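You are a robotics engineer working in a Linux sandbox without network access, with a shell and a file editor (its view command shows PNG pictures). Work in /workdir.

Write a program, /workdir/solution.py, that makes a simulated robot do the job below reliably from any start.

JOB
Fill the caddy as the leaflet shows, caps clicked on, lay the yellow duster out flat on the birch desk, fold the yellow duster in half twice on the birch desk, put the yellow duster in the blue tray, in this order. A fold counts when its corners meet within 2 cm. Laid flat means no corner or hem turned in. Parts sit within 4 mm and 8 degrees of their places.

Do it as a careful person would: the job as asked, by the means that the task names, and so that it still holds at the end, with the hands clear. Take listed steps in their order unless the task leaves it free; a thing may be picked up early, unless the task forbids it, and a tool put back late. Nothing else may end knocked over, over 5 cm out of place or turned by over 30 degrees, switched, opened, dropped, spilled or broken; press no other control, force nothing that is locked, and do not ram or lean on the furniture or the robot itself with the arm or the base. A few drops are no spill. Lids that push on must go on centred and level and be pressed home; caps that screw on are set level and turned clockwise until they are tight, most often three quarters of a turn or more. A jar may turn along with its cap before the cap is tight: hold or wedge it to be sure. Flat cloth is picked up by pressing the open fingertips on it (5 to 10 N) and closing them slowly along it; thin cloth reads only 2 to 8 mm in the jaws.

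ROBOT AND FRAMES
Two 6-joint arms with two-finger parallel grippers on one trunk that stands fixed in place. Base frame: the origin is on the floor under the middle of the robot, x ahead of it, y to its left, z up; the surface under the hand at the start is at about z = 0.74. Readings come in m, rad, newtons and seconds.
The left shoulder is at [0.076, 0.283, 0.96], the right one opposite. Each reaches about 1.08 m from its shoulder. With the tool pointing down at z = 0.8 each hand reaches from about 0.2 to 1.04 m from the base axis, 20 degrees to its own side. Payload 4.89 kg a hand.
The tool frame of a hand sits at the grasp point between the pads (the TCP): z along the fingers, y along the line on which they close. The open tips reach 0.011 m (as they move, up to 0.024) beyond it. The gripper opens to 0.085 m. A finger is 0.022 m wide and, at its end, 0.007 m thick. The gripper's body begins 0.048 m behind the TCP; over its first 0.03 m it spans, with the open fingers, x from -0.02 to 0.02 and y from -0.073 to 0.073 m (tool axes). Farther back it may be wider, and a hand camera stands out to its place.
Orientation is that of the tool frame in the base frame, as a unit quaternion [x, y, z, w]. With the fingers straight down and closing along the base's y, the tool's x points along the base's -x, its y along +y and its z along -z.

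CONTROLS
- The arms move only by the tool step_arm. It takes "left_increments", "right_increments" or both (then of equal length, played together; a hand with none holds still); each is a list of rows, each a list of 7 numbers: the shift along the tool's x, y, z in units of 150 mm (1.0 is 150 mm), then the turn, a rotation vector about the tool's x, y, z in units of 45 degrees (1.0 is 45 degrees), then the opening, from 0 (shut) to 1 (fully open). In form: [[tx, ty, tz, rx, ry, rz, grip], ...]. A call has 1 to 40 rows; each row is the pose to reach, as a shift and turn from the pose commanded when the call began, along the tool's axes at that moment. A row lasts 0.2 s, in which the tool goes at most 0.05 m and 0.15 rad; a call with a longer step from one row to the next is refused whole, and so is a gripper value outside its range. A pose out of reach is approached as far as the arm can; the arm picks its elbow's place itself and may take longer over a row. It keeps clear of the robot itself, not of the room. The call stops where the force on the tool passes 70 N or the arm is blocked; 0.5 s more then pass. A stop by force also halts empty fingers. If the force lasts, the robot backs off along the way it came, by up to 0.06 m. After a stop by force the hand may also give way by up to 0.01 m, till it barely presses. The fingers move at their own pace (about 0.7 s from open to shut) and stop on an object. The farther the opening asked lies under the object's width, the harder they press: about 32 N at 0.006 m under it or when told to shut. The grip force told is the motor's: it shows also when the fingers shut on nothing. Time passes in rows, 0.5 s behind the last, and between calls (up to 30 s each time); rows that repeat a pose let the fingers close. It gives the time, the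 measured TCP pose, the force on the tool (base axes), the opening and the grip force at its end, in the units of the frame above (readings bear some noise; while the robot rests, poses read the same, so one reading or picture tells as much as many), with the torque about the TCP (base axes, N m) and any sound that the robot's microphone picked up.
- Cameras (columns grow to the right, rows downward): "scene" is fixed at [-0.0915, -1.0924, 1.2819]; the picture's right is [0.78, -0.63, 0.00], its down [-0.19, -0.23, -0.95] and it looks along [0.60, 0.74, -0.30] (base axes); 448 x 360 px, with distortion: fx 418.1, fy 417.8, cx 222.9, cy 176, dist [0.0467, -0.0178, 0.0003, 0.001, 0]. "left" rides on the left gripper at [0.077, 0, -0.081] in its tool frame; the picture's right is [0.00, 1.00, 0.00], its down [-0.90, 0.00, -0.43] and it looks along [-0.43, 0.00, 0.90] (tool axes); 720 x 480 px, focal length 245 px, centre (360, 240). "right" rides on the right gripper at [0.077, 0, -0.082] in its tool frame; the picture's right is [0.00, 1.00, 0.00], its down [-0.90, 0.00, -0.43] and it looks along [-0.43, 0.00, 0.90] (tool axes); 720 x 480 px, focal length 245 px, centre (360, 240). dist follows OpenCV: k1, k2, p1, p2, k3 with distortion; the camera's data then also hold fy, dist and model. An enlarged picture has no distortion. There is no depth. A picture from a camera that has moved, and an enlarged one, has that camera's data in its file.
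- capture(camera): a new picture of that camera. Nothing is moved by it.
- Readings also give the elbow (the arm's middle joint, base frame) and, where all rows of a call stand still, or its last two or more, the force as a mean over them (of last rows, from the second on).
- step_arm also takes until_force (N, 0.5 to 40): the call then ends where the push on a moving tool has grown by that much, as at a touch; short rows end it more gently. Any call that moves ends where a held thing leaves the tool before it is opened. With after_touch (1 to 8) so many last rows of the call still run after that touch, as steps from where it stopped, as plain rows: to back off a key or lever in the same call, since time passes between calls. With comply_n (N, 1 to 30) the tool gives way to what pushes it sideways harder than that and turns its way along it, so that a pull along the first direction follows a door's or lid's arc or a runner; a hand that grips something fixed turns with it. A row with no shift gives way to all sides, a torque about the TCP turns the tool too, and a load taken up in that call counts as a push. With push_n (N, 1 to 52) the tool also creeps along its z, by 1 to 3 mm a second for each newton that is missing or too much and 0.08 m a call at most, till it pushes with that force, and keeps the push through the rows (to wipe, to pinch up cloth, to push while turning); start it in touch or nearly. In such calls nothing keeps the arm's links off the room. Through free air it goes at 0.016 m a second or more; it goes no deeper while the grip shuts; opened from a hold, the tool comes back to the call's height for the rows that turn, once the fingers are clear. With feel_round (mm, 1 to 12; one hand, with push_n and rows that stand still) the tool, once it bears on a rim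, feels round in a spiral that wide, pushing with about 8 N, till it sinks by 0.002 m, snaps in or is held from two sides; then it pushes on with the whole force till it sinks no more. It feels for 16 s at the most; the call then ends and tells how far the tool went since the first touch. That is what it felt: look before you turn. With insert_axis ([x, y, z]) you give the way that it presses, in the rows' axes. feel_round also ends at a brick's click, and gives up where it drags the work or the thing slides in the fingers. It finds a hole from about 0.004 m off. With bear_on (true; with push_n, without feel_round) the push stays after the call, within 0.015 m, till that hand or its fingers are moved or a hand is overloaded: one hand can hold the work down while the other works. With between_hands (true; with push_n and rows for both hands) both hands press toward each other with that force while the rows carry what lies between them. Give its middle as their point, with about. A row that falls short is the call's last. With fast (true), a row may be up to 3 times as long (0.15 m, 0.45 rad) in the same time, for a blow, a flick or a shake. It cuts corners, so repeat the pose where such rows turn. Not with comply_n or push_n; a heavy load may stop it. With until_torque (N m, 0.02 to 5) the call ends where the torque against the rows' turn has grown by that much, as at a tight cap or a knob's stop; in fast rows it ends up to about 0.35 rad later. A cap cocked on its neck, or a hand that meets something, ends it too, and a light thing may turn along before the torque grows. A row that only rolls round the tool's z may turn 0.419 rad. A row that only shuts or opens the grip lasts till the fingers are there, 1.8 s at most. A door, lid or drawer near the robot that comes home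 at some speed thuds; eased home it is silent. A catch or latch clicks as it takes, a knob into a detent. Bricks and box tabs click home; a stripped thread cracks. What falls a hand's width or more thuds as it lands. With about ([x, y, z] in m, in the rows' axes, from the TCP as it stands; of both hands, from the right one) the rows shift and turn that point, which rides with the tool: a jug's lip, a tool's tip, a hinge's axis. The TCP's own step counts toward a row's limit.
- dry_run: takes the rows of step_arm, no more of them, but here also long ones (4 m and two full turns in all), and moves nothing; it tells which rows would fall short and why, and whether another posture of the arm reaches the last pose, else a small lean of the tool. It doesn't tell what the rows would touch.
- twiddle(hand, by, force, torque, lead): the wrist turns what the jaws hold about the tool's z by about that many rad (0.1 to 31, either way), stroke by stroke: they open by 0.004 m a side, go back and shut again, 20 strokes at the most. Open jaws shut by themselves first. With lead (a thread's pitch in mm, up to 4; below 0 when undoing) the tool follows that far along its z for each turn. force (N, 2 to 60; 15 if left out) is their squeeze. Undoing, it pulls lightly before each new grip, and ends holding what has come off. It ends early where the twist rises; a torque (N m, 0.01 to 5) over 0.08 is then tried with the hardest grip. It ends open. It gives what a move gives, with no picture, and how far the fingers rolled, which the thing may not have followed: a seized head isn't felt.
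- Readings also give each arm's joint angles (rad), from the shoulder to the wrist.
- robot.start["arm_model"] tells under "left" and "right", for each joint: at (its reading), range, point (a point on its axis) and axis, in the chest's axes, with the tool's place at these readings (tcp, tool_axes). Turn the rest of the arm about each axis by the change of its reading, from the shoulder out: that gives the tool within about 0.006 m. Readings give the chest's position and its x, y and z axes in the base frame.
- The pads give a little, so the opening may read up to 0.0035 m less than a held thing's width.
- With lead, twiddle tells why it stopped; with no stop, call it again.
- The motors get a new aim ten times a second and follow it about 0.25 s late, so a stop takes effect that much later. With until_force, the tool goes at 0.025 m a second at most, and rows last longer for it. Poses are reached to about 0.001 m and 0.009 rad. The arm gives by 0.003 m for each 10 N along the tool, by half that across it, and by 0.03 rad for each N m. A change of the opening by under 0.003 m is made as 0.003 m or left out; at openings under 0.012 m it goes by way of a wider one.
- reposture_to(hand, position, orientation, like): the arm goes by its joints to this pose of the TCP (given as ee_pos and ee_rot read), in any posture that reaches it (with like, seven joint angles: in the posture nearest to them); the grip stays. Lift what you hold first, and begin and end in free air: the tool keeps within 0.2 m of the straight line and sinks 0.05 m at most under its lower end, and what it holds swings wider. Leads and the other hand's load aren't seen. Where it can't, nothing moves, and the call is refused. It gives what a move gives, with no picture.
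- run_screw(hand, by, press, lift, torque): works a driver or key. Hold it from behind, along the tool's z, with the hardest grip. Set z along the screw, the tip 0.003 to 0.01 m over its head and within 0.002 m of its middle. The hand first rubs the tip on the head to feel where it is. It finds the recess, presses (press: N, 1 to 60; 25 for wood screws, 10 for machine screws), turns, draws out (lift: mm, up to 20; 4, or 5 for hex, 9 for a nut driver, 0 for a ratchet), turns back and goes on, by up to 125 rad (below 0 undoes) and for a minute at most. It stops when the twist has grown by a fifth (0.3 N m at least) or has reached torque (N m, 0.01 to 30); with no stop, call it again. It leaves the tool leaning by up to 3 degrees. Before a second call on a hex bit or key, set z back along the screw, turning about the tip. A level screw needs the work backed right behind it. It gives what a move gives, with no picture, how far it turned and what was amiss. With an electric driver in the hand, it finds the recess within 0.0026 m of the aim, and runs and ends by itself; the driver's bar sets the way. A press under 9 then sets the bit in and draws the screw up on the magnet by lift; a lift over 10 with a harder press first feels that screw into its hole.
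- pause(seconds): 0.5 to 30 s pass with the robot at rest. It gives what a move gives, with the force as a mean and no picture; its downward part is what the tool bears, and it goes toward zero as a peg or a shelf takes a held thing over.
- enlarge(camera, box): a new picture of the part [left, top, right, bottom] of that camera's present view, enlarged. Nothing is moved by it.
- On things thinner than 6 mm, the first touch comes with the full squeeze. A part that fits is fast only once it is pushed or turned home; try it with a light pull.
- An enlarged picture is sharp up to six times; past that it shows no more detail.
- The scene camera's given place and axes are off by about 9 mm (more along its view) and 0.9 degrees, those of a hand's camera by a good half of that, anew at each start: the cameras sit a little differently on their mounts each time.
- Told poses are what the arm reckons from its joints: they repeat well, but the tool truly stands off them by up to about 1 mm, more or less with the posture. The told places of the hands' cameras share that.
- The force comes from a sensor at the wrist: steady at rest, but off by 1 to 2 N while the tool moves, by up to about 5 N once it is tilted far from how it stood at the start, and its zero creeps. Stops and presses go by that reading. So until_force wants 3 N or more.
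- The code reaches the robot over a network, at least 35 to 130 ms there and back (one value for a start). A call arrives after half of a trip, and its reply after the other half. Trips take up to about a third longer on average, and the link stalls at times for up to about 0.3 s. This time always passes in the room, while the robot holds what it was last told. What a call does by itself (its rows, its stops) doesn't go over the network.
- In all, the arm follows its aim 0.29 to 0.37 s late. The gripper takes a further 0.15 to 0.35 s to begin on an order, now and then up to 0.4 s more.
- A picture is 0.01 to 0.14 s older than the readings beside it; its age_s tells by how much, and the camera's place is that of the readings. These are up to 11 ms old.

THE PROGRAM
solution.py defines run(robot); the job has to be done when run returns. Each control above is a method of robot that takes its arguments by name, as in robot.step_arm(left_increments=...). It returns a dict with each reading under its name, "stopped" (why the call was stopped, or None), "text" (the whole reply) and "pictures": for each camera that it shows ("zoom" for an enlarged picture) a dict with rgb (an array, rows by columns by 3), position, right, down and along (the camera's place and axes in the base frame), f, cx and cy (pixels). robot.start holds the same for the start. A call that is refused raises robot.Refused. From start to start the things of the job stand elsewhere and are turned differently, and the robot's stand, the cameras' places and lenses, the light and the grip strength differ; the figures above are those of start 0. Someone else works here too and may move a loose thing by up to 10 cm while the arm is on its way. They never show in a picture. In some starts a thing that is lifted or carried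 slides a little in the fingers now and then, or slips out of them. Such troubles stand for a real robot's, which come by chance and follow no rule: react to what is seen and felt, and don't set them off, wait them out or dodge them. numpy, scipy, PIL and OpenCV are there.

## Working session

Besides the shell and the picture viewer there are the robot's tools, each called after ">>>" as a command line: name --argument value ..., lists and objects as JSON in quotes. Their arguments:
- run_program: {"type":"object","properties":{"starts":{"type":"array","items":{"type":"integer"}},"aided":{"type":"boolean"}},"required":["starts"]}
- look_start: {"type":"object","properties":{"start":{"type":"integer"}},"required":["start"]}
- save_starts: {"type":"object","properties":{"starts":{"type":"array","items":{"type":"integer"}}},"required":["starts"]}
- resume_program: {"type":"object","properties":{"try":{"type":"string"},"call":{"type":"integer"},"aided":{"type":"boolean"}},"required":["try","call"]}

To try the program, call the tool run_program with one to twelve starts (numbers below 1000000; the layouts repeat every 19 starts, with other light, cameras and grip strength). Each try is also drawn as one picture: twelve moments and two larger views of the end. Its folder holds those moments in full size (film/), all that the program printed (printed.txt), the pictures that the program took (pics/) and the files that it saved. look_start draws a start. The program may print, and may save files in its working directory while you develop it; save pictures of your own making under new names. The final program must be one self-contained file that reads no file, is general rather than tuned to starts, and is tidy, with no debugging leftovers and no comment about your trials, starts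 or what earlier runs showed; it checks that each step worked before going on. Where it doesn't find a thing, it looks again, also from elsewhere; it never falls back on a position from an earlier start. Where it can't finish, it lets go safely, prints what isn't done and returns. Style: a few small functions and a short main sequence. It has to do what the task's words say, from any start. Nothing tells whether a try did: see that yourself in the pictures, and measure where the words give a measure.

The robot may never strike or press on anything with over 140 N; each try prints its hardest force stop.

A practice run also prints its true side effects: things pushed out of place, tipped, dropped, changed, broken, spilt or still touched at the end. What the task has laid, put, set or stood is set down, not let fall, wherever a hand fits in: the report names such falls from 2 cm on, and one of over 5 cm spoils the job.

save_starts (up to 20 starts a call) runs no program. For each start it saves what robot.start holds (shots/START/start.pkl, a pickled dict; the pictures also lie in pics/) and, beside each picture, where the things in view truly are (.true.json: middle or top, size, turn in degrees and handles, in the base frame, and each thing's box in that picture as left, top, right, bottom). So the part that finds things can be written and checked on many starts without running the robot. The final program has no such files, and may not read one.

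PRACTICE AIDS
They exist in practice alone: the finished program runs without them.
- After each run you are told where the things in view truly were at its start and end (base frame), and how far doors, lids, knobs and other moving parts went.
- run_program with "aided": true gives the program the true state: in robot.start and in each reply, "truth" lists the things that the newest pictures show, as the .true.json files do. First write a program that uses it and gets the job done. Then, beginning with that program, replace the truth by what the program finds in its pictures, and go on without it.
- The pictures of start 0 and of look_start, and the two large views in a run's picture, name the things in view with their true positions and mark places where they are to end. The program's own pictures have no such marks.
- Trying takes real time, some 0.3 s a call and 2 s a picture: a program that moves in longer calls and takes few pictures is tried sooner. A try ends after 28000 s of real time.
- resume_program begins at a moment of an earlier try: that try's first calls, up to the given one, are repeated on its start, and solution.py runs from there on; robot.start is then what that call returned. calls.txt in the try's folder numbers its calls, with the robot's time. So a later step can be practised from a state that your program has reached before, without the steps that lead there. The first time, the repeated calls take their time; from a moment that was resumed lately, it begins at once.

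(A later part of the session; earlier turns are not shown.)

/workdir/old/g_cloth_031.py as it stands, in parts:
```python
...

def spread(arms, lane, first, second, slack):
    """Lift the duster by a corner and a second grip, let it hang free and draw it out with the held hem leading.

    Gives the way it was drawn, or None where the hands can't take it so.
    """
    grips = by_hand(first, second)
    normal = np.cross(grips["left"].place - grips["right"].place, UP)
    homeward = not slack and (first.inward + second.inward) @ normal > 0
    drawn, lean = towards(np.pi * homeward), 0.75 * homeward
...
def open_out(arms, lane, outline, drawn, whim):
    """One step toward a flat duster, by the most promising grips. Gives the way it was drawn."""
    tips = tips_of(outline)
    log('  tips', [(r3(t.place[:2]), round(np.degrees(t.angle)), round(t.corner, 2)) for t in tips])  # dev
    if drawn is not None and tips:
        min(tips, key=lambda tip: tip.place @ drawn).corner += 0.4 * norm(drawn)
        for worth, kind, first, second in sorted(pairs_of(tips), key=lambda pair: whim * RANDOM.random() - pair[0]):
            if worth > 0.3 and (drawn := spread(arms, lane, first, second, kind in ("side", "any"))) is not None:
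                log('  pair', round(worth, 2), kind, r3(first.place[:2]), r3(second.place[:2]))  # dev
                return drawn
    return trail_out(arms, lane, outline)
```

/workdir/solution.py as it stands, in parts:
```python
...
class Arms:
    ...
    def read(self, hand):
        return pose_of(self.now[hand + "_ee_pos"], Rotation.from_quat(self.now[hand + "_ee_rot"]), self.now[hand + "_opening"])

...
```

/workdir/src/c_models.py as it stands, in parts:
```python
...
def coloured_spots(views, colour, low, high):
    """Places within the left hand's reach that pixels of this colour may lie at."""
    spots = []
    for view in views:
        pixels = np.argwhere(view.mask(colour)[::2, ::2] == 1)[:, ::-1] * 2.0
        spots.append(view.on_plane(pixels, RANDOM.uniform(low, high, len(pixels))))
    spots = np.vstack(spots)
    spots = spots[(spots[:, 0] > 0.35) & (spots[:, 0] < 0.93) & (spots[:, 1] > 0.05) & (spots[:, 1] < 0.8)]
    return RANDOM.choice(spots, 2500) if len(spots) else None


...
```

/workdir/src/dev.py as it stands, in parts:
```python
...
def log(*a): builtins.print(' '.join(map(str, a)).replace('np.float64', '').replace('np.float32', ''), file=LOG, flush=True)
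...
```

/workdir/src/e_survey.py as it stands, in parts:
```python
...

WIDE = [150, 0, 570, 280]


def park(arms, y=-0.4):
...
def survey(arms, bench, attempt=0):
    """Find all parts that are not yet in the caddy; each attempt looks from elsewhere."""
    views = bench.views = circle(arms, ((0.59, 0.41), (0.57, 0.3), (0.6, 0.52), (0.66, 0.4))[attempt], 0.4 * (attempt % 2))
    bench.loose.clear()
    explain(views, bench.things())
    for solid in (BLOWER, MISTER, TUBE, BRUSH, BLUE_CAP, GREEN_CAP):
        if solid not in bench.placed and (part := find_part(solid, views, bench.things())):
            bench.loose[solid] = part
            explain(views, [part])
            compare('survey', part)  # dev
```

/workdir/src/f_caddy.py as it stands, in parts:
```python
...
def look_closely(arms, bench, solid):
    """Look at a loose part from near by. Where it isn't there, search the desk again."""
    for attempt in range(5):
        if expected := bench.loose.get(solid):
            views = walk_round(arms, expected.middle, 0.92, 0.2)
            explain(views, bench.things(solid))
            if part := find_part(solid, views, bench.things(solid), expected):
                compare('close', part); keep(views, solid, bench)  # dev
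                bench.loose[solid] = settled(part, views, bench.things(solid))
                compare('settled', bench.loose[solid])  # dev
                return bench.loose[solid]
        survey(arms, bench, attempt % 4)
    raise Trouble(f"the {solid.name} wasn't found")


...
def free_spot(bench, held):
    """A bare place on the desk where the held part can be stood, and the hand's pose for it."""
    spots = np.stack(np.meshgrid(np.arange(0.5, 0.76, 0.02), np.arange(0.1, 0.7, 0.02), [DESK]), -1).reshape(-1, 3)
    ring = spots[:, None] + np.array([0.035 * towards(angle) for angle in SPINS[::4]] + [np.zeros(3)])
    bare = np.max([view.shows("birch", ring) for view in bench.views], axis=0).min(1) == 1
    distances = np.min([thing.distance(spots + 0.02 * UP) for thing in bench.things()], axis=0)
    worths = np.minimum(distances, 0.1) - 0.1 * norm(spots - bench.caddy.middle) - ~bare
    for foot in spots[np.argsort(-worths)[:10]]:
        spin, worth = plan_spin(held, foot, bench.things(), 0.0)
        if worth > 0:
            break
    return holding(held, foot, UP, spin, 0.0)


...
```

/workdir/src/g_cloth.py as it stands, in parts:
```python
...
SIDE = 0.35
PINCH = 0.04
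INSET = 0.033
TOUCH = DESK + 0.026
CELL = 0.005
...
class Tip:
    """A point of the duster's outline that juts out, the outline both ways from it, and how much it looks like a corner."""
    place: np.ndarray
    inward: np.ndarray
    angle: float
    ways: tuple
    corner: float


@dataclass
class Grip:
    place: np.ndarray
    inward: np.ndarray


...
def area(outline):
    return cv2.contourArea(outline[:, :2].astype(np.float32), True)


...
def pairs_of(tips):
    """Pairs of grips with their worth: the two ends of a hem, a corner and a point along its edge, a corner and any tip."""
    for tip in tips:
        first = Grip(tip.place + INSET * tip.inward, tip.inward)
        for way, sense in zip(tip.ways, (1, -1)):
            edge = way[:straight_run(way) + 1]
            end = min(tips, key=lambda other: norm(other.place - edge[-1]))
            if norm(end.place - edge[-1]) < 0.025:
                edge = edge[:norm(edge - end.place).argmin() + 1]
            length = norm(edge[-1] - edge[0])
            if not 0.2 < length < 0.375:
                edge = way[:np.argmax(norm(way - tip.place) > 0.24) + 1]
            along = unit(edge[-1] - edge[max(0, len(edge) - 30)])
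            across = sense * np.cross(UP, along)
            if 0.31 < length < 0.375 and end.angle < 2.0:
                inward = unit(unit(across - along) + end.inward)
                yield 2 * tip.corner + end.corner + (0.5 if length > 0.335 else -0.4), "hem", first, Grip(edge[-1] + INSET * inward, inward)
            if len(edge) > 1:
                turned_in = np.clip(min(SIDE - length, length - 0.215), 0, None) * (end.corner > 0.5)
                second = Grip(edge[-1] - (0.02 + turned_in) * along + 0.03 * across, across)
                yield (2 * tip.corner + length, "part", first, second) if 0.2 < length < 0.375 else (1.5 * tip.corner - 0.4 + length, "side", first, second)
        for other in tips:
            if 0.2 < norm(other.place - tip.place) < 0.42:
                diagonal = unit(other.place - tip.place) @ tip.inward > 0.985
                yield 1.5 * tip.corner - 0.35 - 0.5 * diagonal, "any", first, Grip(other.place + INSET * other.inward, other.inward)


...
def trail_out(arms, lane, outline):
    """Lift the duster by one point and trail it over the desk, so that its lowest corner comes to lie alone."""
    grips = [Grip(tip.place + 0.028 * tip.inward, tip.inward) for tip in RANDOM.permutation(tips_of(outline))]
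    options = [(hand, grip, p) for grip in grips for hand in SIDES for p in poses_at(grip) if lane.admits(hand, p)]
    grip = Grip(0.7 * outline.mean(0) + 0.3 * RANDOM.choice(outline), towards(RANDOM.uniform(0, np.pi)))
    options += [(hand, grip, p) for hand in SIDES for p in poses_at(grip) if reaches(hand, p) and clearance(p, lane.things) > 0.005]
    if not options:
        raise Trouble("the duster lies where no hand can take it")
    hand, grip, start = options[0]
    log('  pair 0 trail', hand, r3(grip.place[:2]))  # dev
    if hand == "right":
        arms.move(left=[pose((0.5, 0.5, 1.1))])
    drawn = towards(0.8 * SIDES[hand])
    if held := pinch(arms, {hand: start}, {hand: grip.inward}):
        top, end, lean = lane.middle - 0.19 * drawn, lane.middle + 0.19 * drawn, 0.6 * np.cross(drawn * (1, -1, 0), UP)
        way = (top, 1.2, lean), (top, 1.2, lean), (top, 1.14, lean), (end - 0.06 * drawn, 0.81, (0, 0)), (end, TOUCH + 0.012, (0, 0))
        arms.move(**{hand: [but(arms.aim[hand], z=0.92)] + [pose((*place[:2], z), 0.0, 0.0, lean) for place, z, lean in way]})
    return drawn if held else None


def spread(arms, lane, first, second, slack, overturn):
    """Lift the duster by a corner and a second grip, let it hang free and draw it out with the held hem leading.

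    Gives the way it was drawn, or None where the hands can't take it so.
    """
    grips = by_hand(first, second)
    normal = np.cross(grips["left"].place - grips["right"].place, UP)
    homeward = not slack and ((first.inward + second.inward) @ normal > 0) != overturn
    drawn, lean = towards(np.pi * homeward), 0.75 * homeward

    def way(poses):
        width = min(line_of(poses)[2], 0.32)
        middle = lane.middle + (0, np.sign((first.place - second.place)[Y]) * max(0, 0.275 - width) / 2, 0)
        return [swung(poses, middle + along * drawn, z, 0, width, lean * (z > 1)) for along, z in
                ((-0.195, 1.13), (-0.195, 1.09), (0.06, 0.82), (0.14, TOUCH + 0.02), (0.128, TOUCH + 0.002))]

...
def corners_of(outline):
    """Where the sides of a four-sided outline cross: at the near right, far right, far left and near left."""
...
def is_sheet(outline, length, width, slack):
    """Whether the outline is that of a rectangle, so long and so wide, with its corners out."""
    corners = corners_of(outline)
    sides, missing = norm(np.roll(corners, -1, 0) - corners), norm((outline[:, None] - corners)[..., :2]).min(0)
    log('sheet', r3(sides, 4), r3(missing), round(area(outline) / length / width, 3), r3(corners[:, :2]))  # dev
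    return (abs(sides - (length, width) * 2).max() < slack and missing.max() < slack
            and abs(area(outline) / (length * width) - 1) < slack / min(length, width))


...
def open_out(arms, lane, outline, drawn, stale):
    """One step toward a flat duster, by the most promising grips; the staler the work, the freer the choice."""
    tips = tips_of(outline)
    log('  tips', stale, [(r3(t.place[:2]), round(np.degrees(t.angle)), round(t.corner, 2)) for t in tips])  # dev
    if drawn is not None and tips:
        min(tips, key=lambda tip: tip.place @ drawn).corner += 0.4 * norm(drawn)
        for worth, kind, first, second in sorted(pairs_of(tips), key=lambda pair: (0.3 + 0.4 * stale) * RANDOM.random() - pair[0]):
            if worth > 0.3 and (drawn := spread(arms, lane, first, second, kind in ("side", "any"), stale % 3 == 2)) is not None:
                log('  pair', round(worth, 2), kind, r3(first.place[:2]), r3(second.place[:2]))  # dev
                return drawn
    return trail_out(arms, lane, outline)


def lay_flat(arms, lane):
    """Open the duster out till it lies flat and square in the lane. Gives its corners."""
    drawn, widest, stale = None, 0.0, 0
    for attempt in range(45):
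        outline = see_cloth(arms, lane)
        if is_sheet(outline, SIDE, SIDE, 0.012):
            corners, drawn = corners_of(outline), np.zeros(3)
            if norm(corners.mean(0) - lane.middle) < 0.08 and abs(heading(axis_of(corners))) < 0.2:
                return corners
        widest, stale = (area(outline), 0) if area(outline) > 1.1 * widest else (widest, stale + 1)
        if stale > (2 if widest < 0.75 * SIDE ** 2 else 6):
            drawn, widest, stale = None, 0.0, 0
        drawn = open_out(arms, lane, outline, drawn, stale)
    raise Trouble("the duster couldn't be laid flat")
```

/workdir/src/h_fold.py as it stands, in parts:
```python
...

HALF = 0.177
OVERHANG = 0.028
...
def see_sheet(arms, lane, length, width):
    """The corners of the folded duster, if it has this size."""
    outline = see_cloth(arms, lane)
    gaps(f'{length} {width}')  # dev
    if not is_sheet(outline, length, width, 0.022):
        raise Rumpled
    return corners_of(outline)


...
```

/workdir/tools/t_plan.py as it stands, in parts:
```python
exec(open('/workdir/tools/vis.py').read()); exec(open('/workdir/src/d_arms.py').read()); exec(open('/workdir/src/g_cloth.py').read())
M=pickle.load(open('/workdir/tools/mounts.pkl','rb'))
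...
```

```bash
cd /workdir; python3 - <<'E'
def sub(p,*pairs):
    s=open(p).read()
    for a,b in pairs:
        assert a in s,(p,a); s=s.replace(a,b)
    open(p,'w').write(s)
sub('src/g_cloth.py',
("INSET = 0.033\n",""),
("""    corner: float

""","""    corner: float

    @property
    def inset(self):
        \"\"\"How far in it is pinched: a pinch too near a corner leaves it creased.\"\"\"
        return 0.038 if self.corner > 0.5 else 0.05

"""),
("Grip(tip.place + INSET * tip.inward, tip.inward)","Grip(tip.place + tip.inset * tip.inward, tip.inward)"),
("Grip(edge[-1] + INSET * inward, inward)","Grip(edge[-1] + end.inset * inward, inward)"),
("Grip(other.place + INSET * other.inward, other.inward)","Grip(other.place + other.inset * other.inward, other.inward)"),
("(0.02 + turned_in) * along + 0.03 * across","(0.025 + turned_in) * along + 0.036 * across"),
("tip.place + 0.028 * tip.inward","tip.place + 0.05 * tip.inward"),
("def spread(arms, lane, first, second, slack, overturn):","def spread(arms, lane, first, second, slack):"),
("((first.inward + second.inward) @ normal > 0) != overturn","(first.inward + second.inward) @ normal > 0"),
(', kind in ("side", "any"), stale % 3 == 2))',', kind in ("side", "any")))'),
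("(0.14, TOUCH + 0.02), (0.128, TOUCH + 0.002)","(0.14, TOUCH + 0.024), (0.125, TOUCH + 0.002)"),
("""    corners = corners_of(outline)
    sides, missing =""","""    corners, size = corners_of(outline), 1.011 * np.array([length, width] * 2)
    sides, missing ="""),
("""    return (abs(sides - (length, width) * 2).max() < slack and missing.max() < slack
            and abs(area(outline) / (length * width) - 1) < slack / min(length, width))
""","""    return abs(sides - size).max() < slack and missing.max() < slack + 0.0025 and abs(area(outline) - size[0] * size[1]) < 1.2 * slack * size.max()
"""),
("is_sheet(outline, SIDE, SIDE, 0.012)","is_sheet(outline, SIDE, SIDE, np.interp(attempt, (14, 26), (0.008, 0.018)))"),
)
sub('src/h_fold.py',("HALF = 0.177","HALF = SIDE / 2"),("length, width, 0.022)","length, width, 0.028)"))
sub('src/e_survey.py',
("WIDE = [150, 0, 570, 280]\n","WIDE = [150, 0, 570, 280]\nLOOKOUTS = (0.59, 0.41), (0.6, 0.55), (0.57, 0.28), (0.7, 0.4), (0.5, 0.47), (0.62, 0.12)\n"),
("((0.59, 0.41), (0.57, 0.3), (0.6, 0.52), (0.66, 0.4))[attempt]","LOOKOUTS[attempt % len(LOOKOUTS)]"))
sub('src/f_caddy.py',("for attempt in range(5):\n        if expected","for attempt in range(8):\n        if expected"),("survey(arms, bench, attempt % 4)","survey(arms, bench, attempt)"),("np.arange(0.1, 0.7, 0.02)","np.arange(0.1, 0.63, 0.02)"))
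sub('src/c_models.py',("(spots[:, 1] > 0.05)","(spots[:, 1] > -0.02)"))
E
cat tools/fs.py; bash tools/build.sh z_main.py; grep -n INSET solution.py
```

```text
import sys,re,glob,ast,numpy as np
run=sys.argv[1]; starts=sys.argv[2:] or sorted([d.split('start')[1] for d in glob.glob(f'/workdir/runs/{run}_start*')],key=int)
for s in starts:
    L=open(f'/workdir/runs/{run}_start{s}/log.txt').read().split('\n'); print('==',s); out=[]; looks=0; call=0; prev=None
    for i,l in enumerate(L):
        if l.startswith('LOOK'): looks+=1; call=l.split()[3]; lk=l.split()[1]
        if l.startswith('FILLED'): out.append('filled '+' '.join(l.split()[1:3]))
        if l.startswith('GAPS'):
            tag=l[5:l.index('[')].strip(); C=np.array(ast.literal_eval(l[l.index('[['):]))*1e3
            D=np.linalg.norm(C[:,None]-C,axis=2)
            sh=next((x for x in L[i+1:i+3] if x.startswith('sheet')),'')
            sh=sh and [round(v*1e3) for v in ast.literal_eval(sh[6:sh.index(']')+1])]
            if tag=='before': out.append(f'\n flat@{lk}/#{call} n={looks}'); looks=0; continue
            if D.max()>100:
                pr=sorted([(D[a,b],a,b) for a in range(4) for b in range(a)])[:2]
                v=[(lambda d: d*np.sign(d[2]+1e-9))(C[a]-C[b])[:2].round().astype(int).tolist() for _,a,b in sorted(pr,key=lambda p:-C[p[1],1])]
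                t=f'{int(pr[0][0])},{int(pr[1][0])} {v}'
            else: t=f'{int(D.max())}'
            if tag!=prev or tag=='tray' or '-a' in sys.argv: out.append(f"{ {'0.177 0.35':'F1','0.35 0.177':'strip','0.177 0.177':'F2'}.get(tag,tag)}@{lk}/#{call}: {t} {sh}".replace(', ',','))
            else: out.append(t.split()[0])
            prev=tag; looks=0
        if l.startswith('RUMPLED'): out.append('RUMPLED'); prev=None
    print(' | '.join(out), '| looks', looks)
```

>>> run_program --starts '[7,8,9,10,11,12,13,14,15,16,17,18]' --aided true

```text
start 7: the program ran to its end; ended at 769 s after 351 calls; force stops 0; side effects: none; picture: runs/036_start7/film.png
truly, at the start (base frame, m): cleaning caddy middle [0.778, 0.483, 0.757], turned 82.0 degrees; mister bottle middle [0.633, 0.352, 0.799], turned -88.0 degrees; swab tube middle [0.588, 0.4, 0.786], turned -148.0 degrees; dusting brush middle [0.631, 0.418, 0.802], turned -88.0 degrees; air blower middle [0.508, 0.354, 0.805], turned 151.0 degrees; mister cap middle [0.603, 0.48, 0.76], turned -17.0 degrees; tube cap middle [0.528, 0.459, 0.757], turned -33.0 degrees; yellow duster middle [0.747, 0.082, 0.762], its own corners [[0.686, 0.077, 0.754], [0.657, 0.131, 0.747], [0.818, 0.032, 0.758], [0.862, -0.002, 0.742]], 20% lying open; birch desk top [0.849, 0.087, 0.74], turned 90.0 degrees; blue tray top [0.677, -0.312, 0.744], turned -98.0 degrees; bottle board middle [0.583, 0.416, 0.754], turned -88.0 degrees; blue tray middle [0.677, -0.312, 0.754], turned -98.0 degrees; caddy leaflet middle [1.058, 0.318, 0.873], turned -106.0 degrees
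truly, at the end (base frame, m): cleaning caddy middle [0.778, 0.483, 0.757], turned 82.0 degrees; mister bottle middle [0.768, 0.417, 0.798], turned -158.0 degrees; swab tube middle [0.775, 0.467, 0.785], turned 114.0 degrees; dusting brush middle [0.781, 0.51, 0.801], turned 172.0 degrees; air blower middle [0.787, 0.552, 0.804], turned 51.0 degrees; mister cap middle [0.768, 0.417, 0.841], turned -98.0 degrees; tube cap middle [0.775, 0.467, 0.828], turned -133.0 degrees; yellow duster middle [0.673, -0.313, 0.748], its own corners [[0.743, -0.411, 0.75], [0.753, -0.401, 0.753], [0.739, -0.409, 0.752], [0.736, -0.414, 0.751]], 26% lying open; birch desk top [0.849, 0.087, 0.74], turned 90.0 degrees; blue tray top [0.677, -0.312, 0.744], turned -98.0 degrees
Done.

start 8: the program ran to its end; ended at 3493 s after 1515 calls; force stops 0; side effects: none; picture: runs/036_start8/film.png
truly, at the start (base frame, m): cleaning caddy middle [0.741, 0.424, 0.757], turned -99.0 degrees; mister bottle middle [0.592, 0.502, 0.799], turned -19.0 degrees; swab tube middle [0.555, 0.403, 0.786], turned -135.0 degrees; dusting brush middle [0.597, 0.412, 0.802], turned -90.0 degrees; air blower middle [0.505, 0.346, 0.805], turned -90.0 degrees; mister cap middle [0.481, 0.536, 0.753], turned -14.0 degrees; tube cap middle [0.646, 0.419, 0.754], turned 15.0 degrees; yellow duster middle [0.71, 0.111, 0.757], its own corners [[0.661, 0.079, 0.741], [0.608, 0.144, 0.755], [0.796, 0.129, 0.741], [0.833, 0.045, 0.741]], 27% lying open; birch desk top [0.799, 0.087, 0.74], turned 90.0 degrees; blue tray top [0.625, -0.309, 0.744], turned -80.0 degrees; blue tray middle [0.625, -0.309, 0.754], turned -80.0 degrees; bottle board middle [0.549, 0.412, 0.754], turned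 -90.0 degrees
truly, at the end (base frame, m): cleaning caddy middle [0.741, 0.424, 0.757], turned -99.0 degrees; mister bottle middle [0.751, 0.488, 0.798], turned 61.0 degrees; swab tube middle [0.742, 0.439, 0.785], turned -55.0 degrees; dusting brush middle [0.736, 0.398, 0.801], turned -10.0 degrees; air blower middle [0.729, 0.354, 0.804], turned -10.0 degrees; mister cap middle [0.751, 0.488, 0.841], turned -86.0 degrees; tube cap middle [0.742, 0.439, 0.828], turned 114.0 degrees; yellow duster middle [0.699, 0.102, 0.748], its own corners [[0.554, 0.122, 0.746], [0.758, -0.107, 0.741], [0.585, 0.06, 0.741], [0.722, 0.217, 0.754]], 40% lying open; birch desk top [0.799, 0.087, 0.74], turned 90.0 degrees; blue tray top [0.625, -0.309, 0.744], turned -80.0 degrees; blue tray middle [0.625, -0.309, 0.754], turned -80.0 degrees; bottle board middle [0.549, 0.412, 0.754], turned -90.0 degrees
The duster doesn't lie as it should; it is laid out again.
The duster doesn't lie as it should; it is laid out again.
The duster doesn't lie as it should; it is laid out again.
The duster doesn't lie as it should; it is laid out again.
Not done: putting the duster away (row 1 steps farther than a row can; nothing moved).

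start 9: the program ran to its end; ended at 2093 s after 895 calls; force stops 0; side effects: none; picture: runs/036_start9/film.png
truly, at the start (base frame, m): cleaning caddy middle [0.732, 0.553, 0.757], turned -86.0 degrees; mister bottle middle [0.551, 0.519, 0.799], turned -154.0 degrees; swab tube middle [0.494, 0.512, 0.786], turned -96.0 degrees; dusting brush middle [0.594, 0.47, 0.802], turned -87.0 degrees; air blower middle [0.498, 0.291, 0.763], turned -176.0 degrees; mister cap middle [0.457, 0.565, 0.757], turned -24.0 degrees; tube cap middle [0.542, 0.404, 0.757], turned -18.0 degrees; yellow duster middle [0.639, 0.152, 0.759], its own corners [[0.591, 0.136, 0.743], [0.539, 0.202, 0.741], [0.748, 0.132, 0.749], [0.713, 0.05, 0.741]], 21% lying open; birch desk top [0.799, 0.137, 0.74], turned 90.0 degrees; blue tray top [0.588, -0.255, 0.744], turned -68.0 degrees; bottle board middle [0.546, 0.467, 0.754], turned -87.0 degrees; blue tray middle [0.588, -0.255, 0.754], turned -68.0 degrees
truly, at the end (base frame, m): cleaning caddy middle [0.733, 0.553, 0.757], turned -86.0 degrees; mister bottle middle [0.728, 0.618, 0.798], turned -63.0 degrees; swab tube middle [0.732, 0.566, 0.785], turned -6.0 degrees; dusting brush middle [0.735, 0.527, 0.801], turned 3.0 degrees; air blower middle [0.737, 0.484, 0.804], turned -45.0 degrees; mister cap middle [0.728, 0.618, 0.841], turned 114.0 degrees; tube cap middle [0.732, 0.566, 0.828], turned 73.0 degrees; yellow duster middle [0.573, 0.13, 0.743], its own corners [[0.768, 0.275, 0.744], [0.713, -0.064, 0.741], [0.41, 0.083, 0.748], [0.425, 0.321, 0.741]], 86% lying open; birch desk top [0.799, 0.137, 0.74], turned 90.0 degrees; blue tray top [0.588, -0.255, 0.744], turned -68.0 degrees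; bottle board middle [0.546, 0.467, 0.754], turned -87.0 degrees; blue tray middle [0.588, -0.255, 0.754], turned -68.0 degrees
The duster doesn't lie as it should; it is laid out again.
Not done: putting the duster away (the duster couldn't be laid flat).

start 10: the program ran to its end; ended at 1792 s after 747 calls; force stops 0; side effects: none; picture: runs/036_start10/film.png
truly, at the start (base frame, m): cleaning caddy middle [0.795, 0.317, 0.757], turned -61.0 degrees; mister bottle middle [0.647, 0.246, 0.799], turned -90.0 degrees; swab tube middle [0.627, 0.35, 0.786], turned -4.0 degrees; dusting brush middle [0.647, 0.312, 0.802], turned -90.0 degrees; air blower middle [0.53, 0.251, 0.805], turned 28.0 degrees; mister cap middle [0.605, 0.398, 0.76], turned 3.0 degrees; tube cap middle [0.518, 0.413, 0.755], turned -18.0 degrees; yellow duster middle [0.685, -0.008, 0.758], its own corners [[0.647, -0.037, 0.742], [0.593, 0.042, 0.766], [0.789, 0.005, 0.741], [0.77, -0.095, 0.741]], 23% lying open; birch desk top [0.849, -0.013, 0.74], turned 90.0 degrees; blue tray top [0.624, -0.38, 0.744], turned -88.0 degrees; bottle board middle [0.599, 0.312, 0.754], turned -90.0 degrees; blue tray middle [0.624, -0.38, 0.754], turned -88.0 degrees; caddy leaflet middle [1.04, 0.296, 0.873], turned -79.0 degrees
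truly, at the end (base frame, m): cleaning caddy middle [0.795, 0.317, 0.757], turned -61.0 degrees; mister bottle middle [0.764, 0.375, 0.798], turned 70.0 degrees; swab tube middle [0.788, 0.331, 0.785], turned 146.0 degrees; dusting brush middle [0.809, 0.295, 0.801], turned 30.0 degrees; air blower middle [0.83, 0.257, 0.804], turned 148.0 degrees; mister cap middle [0.764, 0.375, 0.841], turned 123.0 degrees; tube cap middle [0.788, 0.331, 0.828], turned 152.0 degrees; yellow duster middle [0.679, -0.027, 0.745], its own corners [[0.837, -0.178, 0.741], [0.812, 0.076, 0.741], [0.529, 0.158, 0.754], [0.539, -0.151, 0.741]], 81% lying open; birch desk top [0.849, -0.013, 0.74], turned 90.0 degrees; blue tray top [0.624, -0.38, 0.744], turned -88.0 degrees; blue tray middle [0.624, -0.38, 0.754], turned -88.0 degrees; caddy leaflet middle [1.04, 0.296, 0.873], turned -79.0 degrees; bottle board middle [0.599, 0.312, 0.754], turned -90.0 degrees
Not done: putting the duster away (the duster couldn't be laid flat).

start 11: the program ran to its end; ended at 2783 s after 1191 calls; force stops 0; side effects: none; picture: runs/036_start11/film.png
truly, at the start (base frame, m): cleaning caddy middle [0.734, 0.475, 0.757], turned -109.0 degrees; mister bottle middle [0.577, 0.399, 0.799], turned -86.0 degrees; swab tube middle [0.598, 0.542, 0.786], turned 33.0 degrees; dusting brush middle [0.573, 0.465, 0.802], turned -86.0 degrees; air blower middle [0.474, 0.386, 0.805], turned -53.0 degrees; mister cap middle [0.473, 0.524, 0.76], turned -86.0 degrees; tube cap middle [0.477, 0.458, 0.757], turned -86.0 degrees; yellow duster middle [0.726, 0.153, 0.759], its own corners [[0.697, 0.111, 0.741], [0.615, 0.175, 0.755], [0.832, 0.152, 0.743], [0.86, 0.092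, 0.741]], 21% lying open; birch desk top [0.799, 0.137, 0.74], turned 90.0 degrees; blue tray top [0.598, -0.232, 0.744], turned -95.0 degrees; blue tray middle [0.598, -0.232, 0.754], turned -95.0 degrees; bottle board middle [0.525, 0.461, 0.754], turned -86.0 degrees
truly, at the end (base frame, m): cleaning caddy middle [0.734, 0.475, 0.757], turned -109.0 degrees; mister bottle middle [0.756, 0.537, 0.798], turned 14.0 degrees; swab tube middle [0.739, 0.488, 0.785], turned 104.0 degrees; dusting brush middle [0.725, 0.449, 0.801], turned -11.0 degrees; air blower middle [0.711, 0.408, 0.804], turned 17.0 degrees; mister cap middle [0.756, 0.537, 0.841], turned -16.0 degrees; tube cap middle [0.739, 0.488, 0.828], turned -56.0 degrees; yellow duster middle [0.6, -0.237, 0.75], its own corners [[0.669, -0.298, 0.752], [0.661, -0.323, 0.75], [0.69, -0.33, 0.745], [0.676, -0.302, 0.761]], 28% lying open; birch desk top [0.799, 0.137, 0.74], turned 90.0 degrees; blue tray top [0.598, -0.232, 0.744], turned -95.0 degrees
The duster doesn't lie as it should; it is laid out again.
The duster doesn't lie as it should; it is laid out again.
Done.

start 12: the program ran to its end; ended at 5332 s after 2262 calls; force stops 0; side effects: none; picture: runs/036_start12/film.png
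truly, at the start (base frame, m): cleaning caddy middle [0.735, 0.439, 0.757], turned -67.0 degrees; mister bottle middle [0.58, 0.345, 0.799], turned -85.0 degrees; swab tube middle [0.599, 0.498, 0.786], turned 39.0 degrees; dusting brush middle [0.574, 0.411, 0.802], turned -85.0 degrees; air blower middle [0.538, 0.476, 0.805], turned 102.0 degrees; mister cap middle [0.493, 0.323, 0.76], turned -165.0 degrees; tube cap middle [0.495, 0.387, 0.757], turned 82.0 degrees; yellow duster middle [0.669, 0.114, 0.76], its own corners [[0.643, 0.067, 0.741], [0.56, 0.132, 0.748], [0.766, 0.116, 0.743], [0.782, 0.058, 0.756]], 21% lying open; birch desk top [0.799, 0.087, 0.74], turned 90.0 degrees; blue tray top [0.604, -0.276, 0.744], turned -80.0 degrees; blue tray middle [0.604, -0.276, 0.754], turned -80.0 degrees; bottle board middle [0.526, 0.406, 0.754], turned -85.0 degrees; caddy leaflet middle [1.04, 0.338, 0.873], turned -86.0 degrees
truly, at the end (base frame, m): cleaning caddy middle [0.735, 0.439, 0.757], turned -67.0 degrees; mister bottle middle [0.71, 0.499, 0.798], turned 55.0 degrees; swab tube middle [0.729, 0.451, 0.785], turned 144.0 degrees; dusting brush middle [0.745, 0.416, 0.801], turned 29.0 degrees; air blower middle [0.763, 0.375, 0.804], turned -148.0 degrees; mister cap middle [0.71, 0.499, 0.841], turned -56.0 degrees; tube cap middle [0.729, 0.451, 0.828], turned -168.0 degrees; yellow duster middle [0.549, 0.076, 0.741], its own corners [[0.735, -0.092, 0.748], [0.402, -0.08, 0.755], [0.398, 0.247, 0.716], [0.711, 0.256, 0.742]], 93% lying open; birch desk top [0.799, 0.087, 0.74], turned 90.0 degrees; blue tray top [0.604, -0.276, 0.744], turned -80.0 degrees; blue tray middle [0.604, -0.276, 0.754], turned -80.0 degrees
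The duster doesn't lie as it should; it is laid out again.
The duster doesn't lie as it should; it is laid out again.
The duster doesn't lie as it should; it is laid out again.
The duster doesn't lie as it should; it is laid out again.
The duster doesn't lie as it should; it is laid out again.
The duster doesn't lie as it should; it is laid out again.
Not done: putting the duster away (the duster couldn't be folded and put in the tray).

start 13: the program ran to its end; ended at 4619 s after 1963 calls; force stops 0; side effects: none; picture: runs/036_start13/film.png
truly, at the start (base frame, m): cleaning caddy middle [0.732, 0.481, 0.757], turned 58.0 degrees; mister bottle middle [0.587, 0.346, 0.799], turned -88.0 degrees; swab tube middle [0.593, 0.453, 0.786], turned 33.0 degrees; dusting brush middle [0.585, 0.412, 0.802], turned -88.0 degrees; air blower middle [0.495, 0.343, 0.805], turned -88.0 degrees; mister cap middle [0.457, 0.49, 0.76], turned 128.0 degrees; tube cap middle [0.518, 0.499, 0.757], turned 64.0 degrees; yellow duster middle [0.688, 0.093, 0.756], its own corners [[0.637, 0.069, 0.741], [0.58, 0.132, 0.758], [0.792, 0.097, 0.741], [0.753, 0.004, 0.751]], 28% lying open; birch desk top [0.799, 0.087, 0.74], turned 90.0 degrees; blue tray top [0.629, -0.307, 0.744], turned -107.0 degrees; blue tray middle [0.629, -0.307, 0.754], turned -107.0 degrees; bottle board middle [0.537, 0.41, 0.754], turned -88.0 degrees; caddy leaflet middle [0.982, 0.403, 0.873], turned -73.0 degrees
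truly, at the end (base frame, m): cleaning caddy middle [0.732, 0.481, 0.757], turned 58.0 degrees; mister bottle middle [0.695, 0.426, 0.798], turned -178.0 degrees; swab tube middle [0.725, 0.47, 0.785], turned -136.0 degrees; dusting brush middle [0.747, 0.503, 0.801], turned 152.0 degrees; air blower middle [0.769, 0.541, 0.804], turned 152.0 degrees; mister cap middle [0.695, 0.426, 0.841], turned 9.0 degrees; tube cap middle [0.725, 0.47, 0.828], turned -55.0 degrees; yellow duster middle [0.548, 0.064, 0.741], its own corners [[0.725, 0.24, 0.741], [0.38, 0.227, 0.747], [0.383, -0.11, 0.716], [0.707, -0.101, 0.751]], 94% lying open; birch desk top [0.799, 0.087, 0.74], turned 90.0 degrees; blue tray top [0.629, -0.307, 0.744], turned -107.0 degrees; blue tray middle [0.629, -0.307, 0.754], turned -107.0 degrees
The duster doesn't lie as it should; it is laid out again.
The duster doesn't lie as it should; it is laid out again.
The duster doesn't lie as it should; it is laid out again.
The duster doesn't lie as it should; it is laid out again.
The duster doesn't lie as it should; it is laid out again.
The duster doesn't lie as it should; it is laid out again.
Not done: putting the duster away (the duster couldn't be folded and put in the tray).

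start 14: the program ran to its end; ended at 2004 s after 865 calls; force stops 0; side effects: none; picture: runs/036_start14/film.png
truly, at the start (base frame, m): cleaning caddy middle [0.735, 0.507, 0.757], turned -50.0 degrees; mister bottle middle [0.599, 0.501, 0.799], turned 136.0 degrees; swab tube middle [0.519, 0.506, 0.786], turned -45.0 degrees; dusting brush middle [0.591, 0.413, 0.802], turned -90.0 degrees; air blower middle [0.612, 0.363, 0.805], turned 179.0 degrees; mister cap middle [0.543, 0.415, 0.76], turned 114.0 degrees; tube cap middle [0.495, 0.413, 0.757], turned -90.0 degrees; yellow duster middle [0.688, 0.111, 0.758], its own corners [[0.646, 0.094, 0.742], [0.595, 0.15, 0.779], [0.798, 0.139, 0.741], [0.807, 0.043, 0.741]], 24% lying open; birch desk top [0.799, 0.087, 0.74], turned 90.0 degrees; blue tray top [0.622, -0.282, 0.744], turned -78.0 degrees; bottle board middle [0.543, 0.413, 0.754], turned -90.0 degrees; blue tray middle [0.622, -0.282, 0.754], turned -78.0 degrees
truly, at the end (base frame, m): cleaning caddy middle [0.735, 0.507, 0.757], turned -50.0 degrees; mister bottle middle [0.692, 0.558, 0.798], turned -95.0 degrees; swab tube middle [0.726, 0.518, 0.785], turned 85.0 degrees; dusting brush middle [0.752, 0.488, 0.801], turned 80.0 degrees; air blower middle [0.781, 0.454, 0.804], turned -51.0 degrees; mister cap middle [0.692, 0.558, 0.841], turned -116.0 degrees; tube cap middle [0.726, 0.518, 0.828], turned 40.0 degrees; yellow duster middle [0.523, 0.102, 0.748], its own corners [[0.673, 0.114, 0.744], [0.47, -0.059, 0.741], [0.682, 0.111, 0.746], [0.472, 0.227, 0.76]], 41% lying open; birch desk top [0.799, 0.087, 0.74], turned 90.0 degrees; blue tray top [0.622, -0.282, 0.744], turned -78.0 degrees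; bottle board middle [0.543, 0.413, 0.754], turned -90.0 degrees; blue tray middle [0.622, -0.282, 0.754], turned -78.0 degrees
The duster doesn't lie as it should; it is laid out again.
Not done: putting the duster away (the duster couldn't be laid flat).

start 15: the program ran to its end; ended at 2484 s after 1035 calls; force stops 0; side effects: none; picture: runs/036_start15/film.png
truly, at the start (base frame, m): cleaning caddy middle [0.736, 0.446, 0.757], turned 54.0 degrees; mister bottle middle [0.705, 0.307, 0.758], turned -92.0 degrees; swab tube middle [0.529, 0.411, 0.786], turned 111.0 degrees; dusting brush middle [0.597, 0.362, 0.802], turned -90.0 degrees; air blower middle [0.48, 0.183, 0.763], turned 173.0 degrees; mister cap middle [0.516, 0.471, 0.757], turned 172.0 degrees; tube cap middle [0.456, 0.347, 0.755], turned 154.0 degrees; yellow duster middle [0.657, 0.053, 0.76], its own corners [[0.61, 0.038, 0.742], [0.579, 0.115, 0.757], [0.76, 0.044, 0.741], [0.72, -0.059, 0.742]], 22% lying open; birch desk top [0.799, 0.037, 0.74], turned 90.0 degrees; blue tray top [0.562, -0.341, 0.744], turned -89.0 degrees; bottle board middle [0.549, 0.362, 0.754], turned -90.0 degrees; blue tray middle [0.562, -0.341, 0.754], turned -89.0 degrees; caddy leaflet middle [1.057, 0.274, 0.873], turned -82.0 degrees
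truly, at the end (base frame, m): cleaning caddy middle [0.736, 0.446, 0.757], turned 54.0 degrees; mister bottle middle [0.696, 0.393, 0.798], turned 172.0 degrees; swab tube middle [0.727, 0.434, 0.785], turned -21.0 degrees; dusting brush middle [0.752, 0.467, 0.801], turned 140.0 degrees; air blower middle [0.778, 0.502, 0.804], turned 92.0 degrees; mister cap middle [0.696, 0.393, 0.841], turned -38.0 degrees; tube cap middle [0.727, 0.434, 0.828], turned 23.0 degrees; yellow duster middle [0.551, 0.092, 0.747], its own corners [[0.743, -0.051, 0.751], [0.399, -0.064, 0.741], [0.395, 0.204, 0.741], [0.655, 0.235, 0.753]], 71% lying open; birch desk top [0.799, 0.037, 0.74], turned 90.0 degrees; blue tray top [0.562, -0.341, 0.744], turned -89.0 degrees; bottle board middle [0.549, 0.362, 0.754], turned -90.0 degrees; blue tray middle [0.562, -0.341, 0.754], turned -89.0 degrees
The duster doesn't lie as it should; it is laid out again.
Not done: putting the duster away (the duster couldn't be laid flat).

start 16: the program ran to its end; ended at 397 s after 198 calls; force stops 0; side effects: none; picture: runs/036_start16/film.png
truly, at the start (base frame, m): cleaning caddy middle [0.799, 0.459, 0.757], turned 72.0 degrees; mister bottle middle [0.667, 0.418, 0.799], turned -95.0 degrees; swab tube middle [0.575, 0.449, 0.786], turned -28.0 degrees; dusting brush middle [0.647, 0.362, 0.802], turned -90.0 degrees; air blower middle [0.522, 0.272, 0.805], turned -118.0 degrees; mister cap middle [0.484, 0.41, 0.753], turned 91.0 degrees; tube cap middle [0.608, 0.372, 0.757], turned -70.0 degrees; yellow duster middle [0.73, 0.032, 0.758], its own corners [[0.686, 0.008, 0.744], [0.634, 0.087, 0.754], [0.852, 0.083, 0.742], [0.784, -0.061, 0.741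]], 24% lying open; birch desk top [0.849, 0.037, 0.74], turned 90.0 degrees; blue tray top [0.715, -0.394, 0.744], turned -88.0 degrees; bottle board middle [0.599, 0.362, 0.754], turned -90.0 degrees; blue tray middle [0.715, -0.394, 0.754], turned -88.0 degrees; caddy leaflet middle [1.049, 0.341, 0.873], turned -87.0 degrees
truly, at the end (base frame, m): cleaning caddy middle [0.799, 0.459, 0.757], turned 72.0 degrees; mister bottle middle [0.779, 0.396, 0.798], turned 129.0 degrees; swab tube middle [0.796, 0.446, 0.785], turned -138.0 degrees; dusting brush middle [0.647, 0.362, 0.802], turned -90.0 degrees; air blower middle [0.522, 0.272, 0.805], turned -118.0 degrees; mister cap middle [0.484, 0.41, 0.753], turned 91.0 degrees; tube cap middle [0.608, 0.372, 0.757], turned -70.0 degrees; yellow duster middle [0.73, 0.032, 0.758], its own corners [[0.686, 0.008, 0.744], [0.634, 0.087, 0.754], [0.852, 0.083, 0.742], [0.784, -0.061, 0.741]], 24% lying open; birch desk top [0.849, 0.037, 0.74], turned 90.0 degrees; blue tray top [0.715, -0.394, 0.744], turned -88.0 degrees; bottle board middle [0.599, 0.362, 0.754], turned -90.0 degrees; blue tray middle [0.715, -0.394, 0.754], turned -88.0 degrees
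Not done: filling the caddy and putting the duster away (the caddy couldn't be filled).

start 17: the program ran to its end; ended at 5644 s after 2389 calls; force stops 0; side effects: none; picture: runs/036_start17/film.png
truly, at the start (base frame, m): cleaning caddy middle [0.708, 0.496, 0.757], turned 96.0 degrees; mister bottle middle [0.597, 0.346, 0.799], turned -90.0 degrees; swab tube middle [0.556, 0.496, 0.786], turned 115.0 degrees; dusting brush middle [0.597, 0.412, 0.802], turned -90.0 degrees; air blower middle [0.505, 0.346, 0.805], turned -90.0 degrees; mister cap middle [0.453, 0.525, 0.753], turned 47.0 degrees; tube cap middle [0.453, 0.452, 0.754], turned -175.0 degrees; yellow duster middle [0.708, 0.087, 0.758], its own corners [[0.66, 0.072, 0.741], [0.613, 0.136, 0.758], [0.806, 0.084, 0.741], [0.806, 0.011, 0.742]], 24% lying open; birch desk top [0.799, 0.087, 0.74], turned 90.0 degrees; blue tray top [0.639, -0.334, 0.744], turned -91.0 degrees; bottle board middle [0.549, 0.412, 0.754], turned -90.0 degrees; blue tray middle [0.639, -0.334, 0.754], turned -91.0 degrees; caddy leaflet middle [1.004, 0.405, 0.873], turned -79.0 degrees
truly, at the end (base frame, m): cleaning caddy middle [0.708, 0.496, 0.757], turned 96.0 degrees; mister bottle middle [0.713, 0.431, 0.798], turned -130.0 degrees; swab tube middle [0.709, 0.484, 0.785], turned 35.0 degrees; dusting brush middle [0.706, 0.522, 0.801], turned -170.0 degrees; air blower middle [0.701, 0.566, 0.804], turned -170.0 degrees; mister cap middle [0.713, 0.431, 0.841], turned 86.0 degrees; tube cap middle [0.709, 0.484, 0.828], turned 105.0 degrees; yellow duster middle [0.551, 0.047, 0.741], its own corners [[0.383, 0.218, 0.718], [0.394, -0.121, 0.728], [0.726, -0.12,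 0.756], [0.712, 0.217, 0.75]], 93% lying open; birch desk top [0.799, 0.087, 0.74], turned 90.0 degrees; blue tray top [0.639, -0.334, 0.744], turned -91.0 degrees; blue tray middle [0.639, -0.334, 0.754], turned -91.0 degrees
The duster doesn't lie as it should; it is laid out again.
The duster doesn't lie as it should; it is laid out again.
The duster doesn't lie as it should; it is laid out again.
The duster doesn't lie as it should; it is laid out again.
The duster doesn't lie as it should; it is laid out again.
The duster doesn't lie as it should; it is laid out again.
Not done: putting the duster away (the duster couldn't be folded and put in the tray).

start 18: the program ran to its end; ended at 98 s after 49 calls; force stops 0; side effects: none; picture: runs/036_start18/film.png
truly, at the start (base frame, m): cleaning caddy middle [0.736, 0.378, 0.757], turned -98.0 degrees; mister bottle middle [0.614, 0.319, 0.799], turned -9.0 degrees; swab tube middle [0.651, 0.471, 0.753], turned 97.0 degrees; dusting brush middle [0.581, 0.364, 0.802], turned -82.0 degrees; air blower middle [0.466, 0.255, 0.805], turned -129.0 degrees; mister cap middle [0.539, 0.434, 0.76], turned -11.0 degrees; tube cap middle [0.486, 0.351, 0.757], turned -82.0 degrees; yellow duster middle [0.714, 0.064, 0.759], its own corners [[0.673, 0.043, 0.741], [0.617, 0.11, 0.747], [0.783, 0.079, 0.75], [0.816, -0.033, 0.741]], 21% lying open; birch desk top [0.799, 0.037, 0.74], turned 90.0 degrees; blue tray top [0.646, -0.368, 0.744], turned -88.0 degrees; blue tray middle [0.646, -0.368, 0.754], turned -88.0 degrees; bottle board middle [0.534, 0.358, 0.754], turned -82.0 degrees
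truly, at the end (base frame, m): cleaning caddy middle [0.736, 0.378, 0.757], turned -98.0 degrees; mister bottle middle [0.746, 0.442, 0.798], turned 81.0 degrees; swab tube middle [0.651, 0.471, 0.753], turned 97.0 degrees; dusting brush middle [0.581, 0.364, 0.802], turned -82.0 degrees; air blower middle [0.466, 0.255, 0.805], turned -129.0 degrees; mister cap middle [0.539, 0.434, 0.76], turned -11.0 degrees; tube cap middle [0.486, 0.351, 0.757], turned -82.0 degrees; yellow duster middle [0.714, 0.064, 0.759], its own corners [[0.673, 0.043, 0.741], [0.617, 0.11, 0.747], [0.783, 0.079, 0.75], [0.816, -0.033, 0.741]], 21% lying open; birch desk top [0.799, 0.037, 0.74], turned 90.0 degrees; blue tray top [0.646, -0.368, 0.744], turned -88.0 degrees; bottle board middle [0.534, 0.358, 0.754], turned -82.0 degrees; blue tray middle [0.646, -0.368, 0.754], turned -88.0 degrees; caddy leaflet middle [0.998, 0.298, 0.873], turned -103.0 degrees
Not done: filling the caddy and putting the duster away (there is no room to take the swab tube).
```

```bash
cd /workdir; cat > tools/ev.py <<'E'
# ev.py RUN starts: compact event list
import sys,re,ast,glob,numpy as np
run=sys.argv[1]; starts=sys.argv[2:] or sorted([d.split('start')[1] for d in glob.glob(f'/workdir/runs/{run}_start*')],key=int)
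for s in starts:
    L=open(f'/workdir/runs/{run}_start{s}/log.txt').read().split('\n'); out=[]; look=None
    for l in L:
        if l.startswith('LOOK'):
            p=l.split(); look=p[1]; m=re.search(r't \S+ \((\S+),',l); op=int(100*float(m[1])) if m else -1
        if l.startswith('  pair'): out.append(f"{op}{l.split()[2][0]}")
        if l.startswith('GAPS'): out.append(f"[{look}:{l.split()[1][2:4]}{l.split()[2][2:4]}]")
        if l.startswith('RUMPLED'): out.append('RUMPLED\n  ')
    print(s,' '.join(out))
E
python3 tools/ev.py 036 | cut -c1-420 | head -40
```

```text
7 20t 22t 28t 37a 55h 94p 91h 97h [27:3535] [28:3535] [33:1735] [34:3517] [35:3517] [36:3517] [41:1717] [42:1717] [43:1717] [43:ay4,]
8 27t 38s 68p 96h [24:3535] [25:3535] RUMPLED
   94t 46h 50a 36s 31a 71p 91p 94t 40s 52p 83p 80p 78h 96p 98p 96h 95p 93p 87h 96h 91t 56s 57p 75s 85h [52:3535] [53:3535] [54:3535] RUMPLED
   88t 33s 52a 38a 28s 41p 42a 60t 33t 34a 31t 28t 28s 31p 31a 28s 52p 68s 75s 70h [76:3535] [77:3535] [82:1735] [83:3517] [84:3517] RUMPLED
   48t 38a 56p 90p 90h 96h 97h 97h 95p 97h 97t 40s 45s 56s 62p 77h 96h 94h 95p 94h 95h [107:3535] [108:3535] RUMPLED
   95t 59s 51a 60s 48a 56a 32a 33t 28s 26a 27s 21t 37a 32s 26a 34t 30t 24a 35s 27t 27t 33t 32p 46p 47a 47s 45t 35a
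9 21t 23p 41p 82p 63p 96p 79p 79p 86h [29:3535] [30:3535] RUMPLED
   94t 38a 57h 94h 59a 76p 94p 91t 33a 28s 83p 86p 91p 94p 85p 94p 95p 92h 92a 92p 91t 40h 48p 80p 71p 73p 81p 81p 89p 90p 91p 94p 98p 92p 95p 95p 87h 84a 94p 94t 34a 28s 62p 76p 73p
10 23t 43a 55t 32p 42s 56t 38a 71h 96h 98h 98p 95h 96h 94p 95h 96t 38s 47a 73h 72p 66p 63a 53a 70p 82a 70h 67p 95p 91h 94p 95h 95p 91a 85p 84t 34a 71p 82p 81p 76p 80p 87p 93p 93p 75s
11 21t 32s 39a 27a 66p 83p 94h [26:3535] [27:3535] RUMPLED
   96t 38p 34s 30a 73h 95p 97p 96t 41a 44t 30t 28t 28s 39a 31p 73s 67h 90p 76p 75p 78a 81p 74p 84p 81t 45s 57p 64s 60a 60t 42p 61s 53a 60p 59t 40a 33a 46s 56a 70h 97p [70:3535] [71:3535] [72:3535] RUMPLED
   88t 36t 40t 30t 31t 19t 27t 31t 30a 41s 40t 38a 52p 91p 92p 95h 94p 97h 97h 95p 89t 35a 82p [97:3535] [98:3535] [103:1735] [104:3517] [105:3517] [110:1717] [111:1717] [112:1717] [112:ay6,]
12 21t 21t 26a 31a 32s 35a 70p 96h 95h 97h [29:3535] [30:3535] RUMPLED
   93t 41a 92h 89p 79a 45a 78a 84t 39s 44p 43p 46a 50p 52p 53h 88p 89h 95h 94p 96h 93p [53:3535] [54:3535] RUMPLED
   94t 37a 50p 80p 86s 84a 66h 96t 49s 67p 72a 76h 91p 96h 94p 85a 93h 93p 87p 95t 26a 55p 88p 91p 95h 93p 91h [83:3535] [84:3535] RUMPLED
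   93t 37s 28a 55p 92p 89p 97h 96t 38a 45a 53a 49p 92p 95h 92p 89p 74p 82p 80p 92t 35a 37s 27s 37t 38s 36t 47s 47a 51p 50t 27s 30t 35s 31a 48p 92h [122:3535] [123:3535] [124:3535] RUMPLED
   89t 35a 67p 66a 60h 94h 91p 96h 96p 97h 95h 96h 96h 97h 96t 39t 38h 48a 45t 31s 52p 86p 92p [149:3535] [150:3535] [151:3535] RUMPLED
   92t 34s 30t 36a 46p 50a 56p 66t 33a 59p 91p 94h 97h 99h 97p 95h 95h 96t 48p 74p 95h 95p 92p 81a 91h 94s 59s 62t 34a 53p 68p 75p 73h 79h 82h 79p 85p [190:3535] [191:3535] RUMPLED
  
13 28t 28a 52p 66p 65p 59a 46t 25s 73h 35a 34s 44a 30a 51a 78h 94h 92h 95p 96h 96h 97h 96p 94t 31p 31p 28s 50p 73p 86p 84p 89h [50:3535] [51:3535] [52:3535] RUMPLED
   87t 33a 62p 70s 77a 92a 93p 93t 33a 66p 90p 93h 93p 92a 76p 97p 94p 93t 32t 41a 52p 82p 96p 94h [78:3535] [79:3535] [80:3535] RUMPLED
   87t 28s 54p 78p 88p 88h 93p 94h 91p 96p 89p 95a 92h 96p 96t 28a 42s 80p 91h [101:3535] [102:3535] [103:3535] RUMPLED
   88t 32s 33s 31a 34s 75h 94p 96h 95p 91h 37a 34a 60p 61a 56t 33a 42a 57p 74p 89h 95h 95h [127:3535] [128:3535] RUMPLED
   93t 49t 33t 45a 53p 92t 56p 79t 57s 48a 66s 52a 61s 73p 92p 92h 95h 96p [148:3535] [149:3535] RUMPLED
   94t 32a 48a 35p 28a 48s 34a 74t 39s 34a 35p 27t 33s 33a 48p 86s 89p 87p [169:3535] [170:3535] RUMPLED
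  
14 24t 23a 44p 61p 57a 92h 95h [26:3535] [27:3535] [32:1735] [33:3517] [34:3517] [35:3517] RUMPLED
   48t 20a 35a 66p 81p 78p 78h 95h 96p 94h 96h 96h 97h 95h 95t 40a 46a 35s 24p 28t 25a 54s 56s 65s 39s 43a 72p 93p 55t 34a 51a 38a 54p 71s 86t 40p 50p 59p 55t 34a 47t 32h 34t 22t 44p
15 22t 23a 33a 37a 37s 33a 26t 20t 16t 39a 40a 74h 93p 90s 82p 80p 89h 86h [39:3535] [40:3535] RUMPLED
   94t 41p 80h 96h 95h 93p 96h 96t 46s 36a 68s 61s 42s 47t 31s 25a 20t 45s 46t 43t 30t 28s 35s 42s 49p 76p 74p 78p 78p 76p 75p 74p 78t 36s 42p 80p 71p 84p 82p 83a 85s 70p 72t 35s 43p
16 
17 24t 23t 26a 38p 87h 88h 86p 93h 94h 94h 96p 95t 28a 45s 61p 62p 66s 34t 30a 49p 91p 91h 93h [44:3535] [45:3535] [46:3535] RUMPLED
   88t 51a 47s 66p 93h 97h 94p 93h 95p 95h 95h 98p 95t 36s 31a 51p 61p 86p 76p 77p 70a 62h [70:3535] [71:3535] RUMPLED
   93t 35a 37t 30p 40t 39t 30s 35t 22t 25t 26s 36p 28a 56p 89p 90p 85p 93p 94p 93p 94p 94t 38a 68p 94p 94h 94h 95h [101:3535] [102:3535] RUMPLED
   92t 34s 33t 23a 46s 53p 78p 75t 31a 31s 45s 49p 42s 38s 24t 27a 30s 23a 25a 24t 39t 33a 69p 82p 92h [129:3535] [130:3535] [131:3535] RUMPLED
   87t 26s 52p 73p 87h 94p 92h 96h 83p 93h 93p 92h 92t 36s 32s 26a 28t 24t 36a 44a 49p 79p 75p 71p 68p 72p 67a 49a 74t 49h 76p 91p 89p 92h [167:3535] [168:3535] [169:3535] RUMPLED
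   92t 41s 39a 69p 69p 89p 88p 93t 40s 42p 69s 81a 83p 84p 85h 91p 88p 75p 82p 85a 83s 79s 56t 34t 28s 64p 83p 84p 83p [200:3535] [201:3535] RUMPLED
  
18 
```

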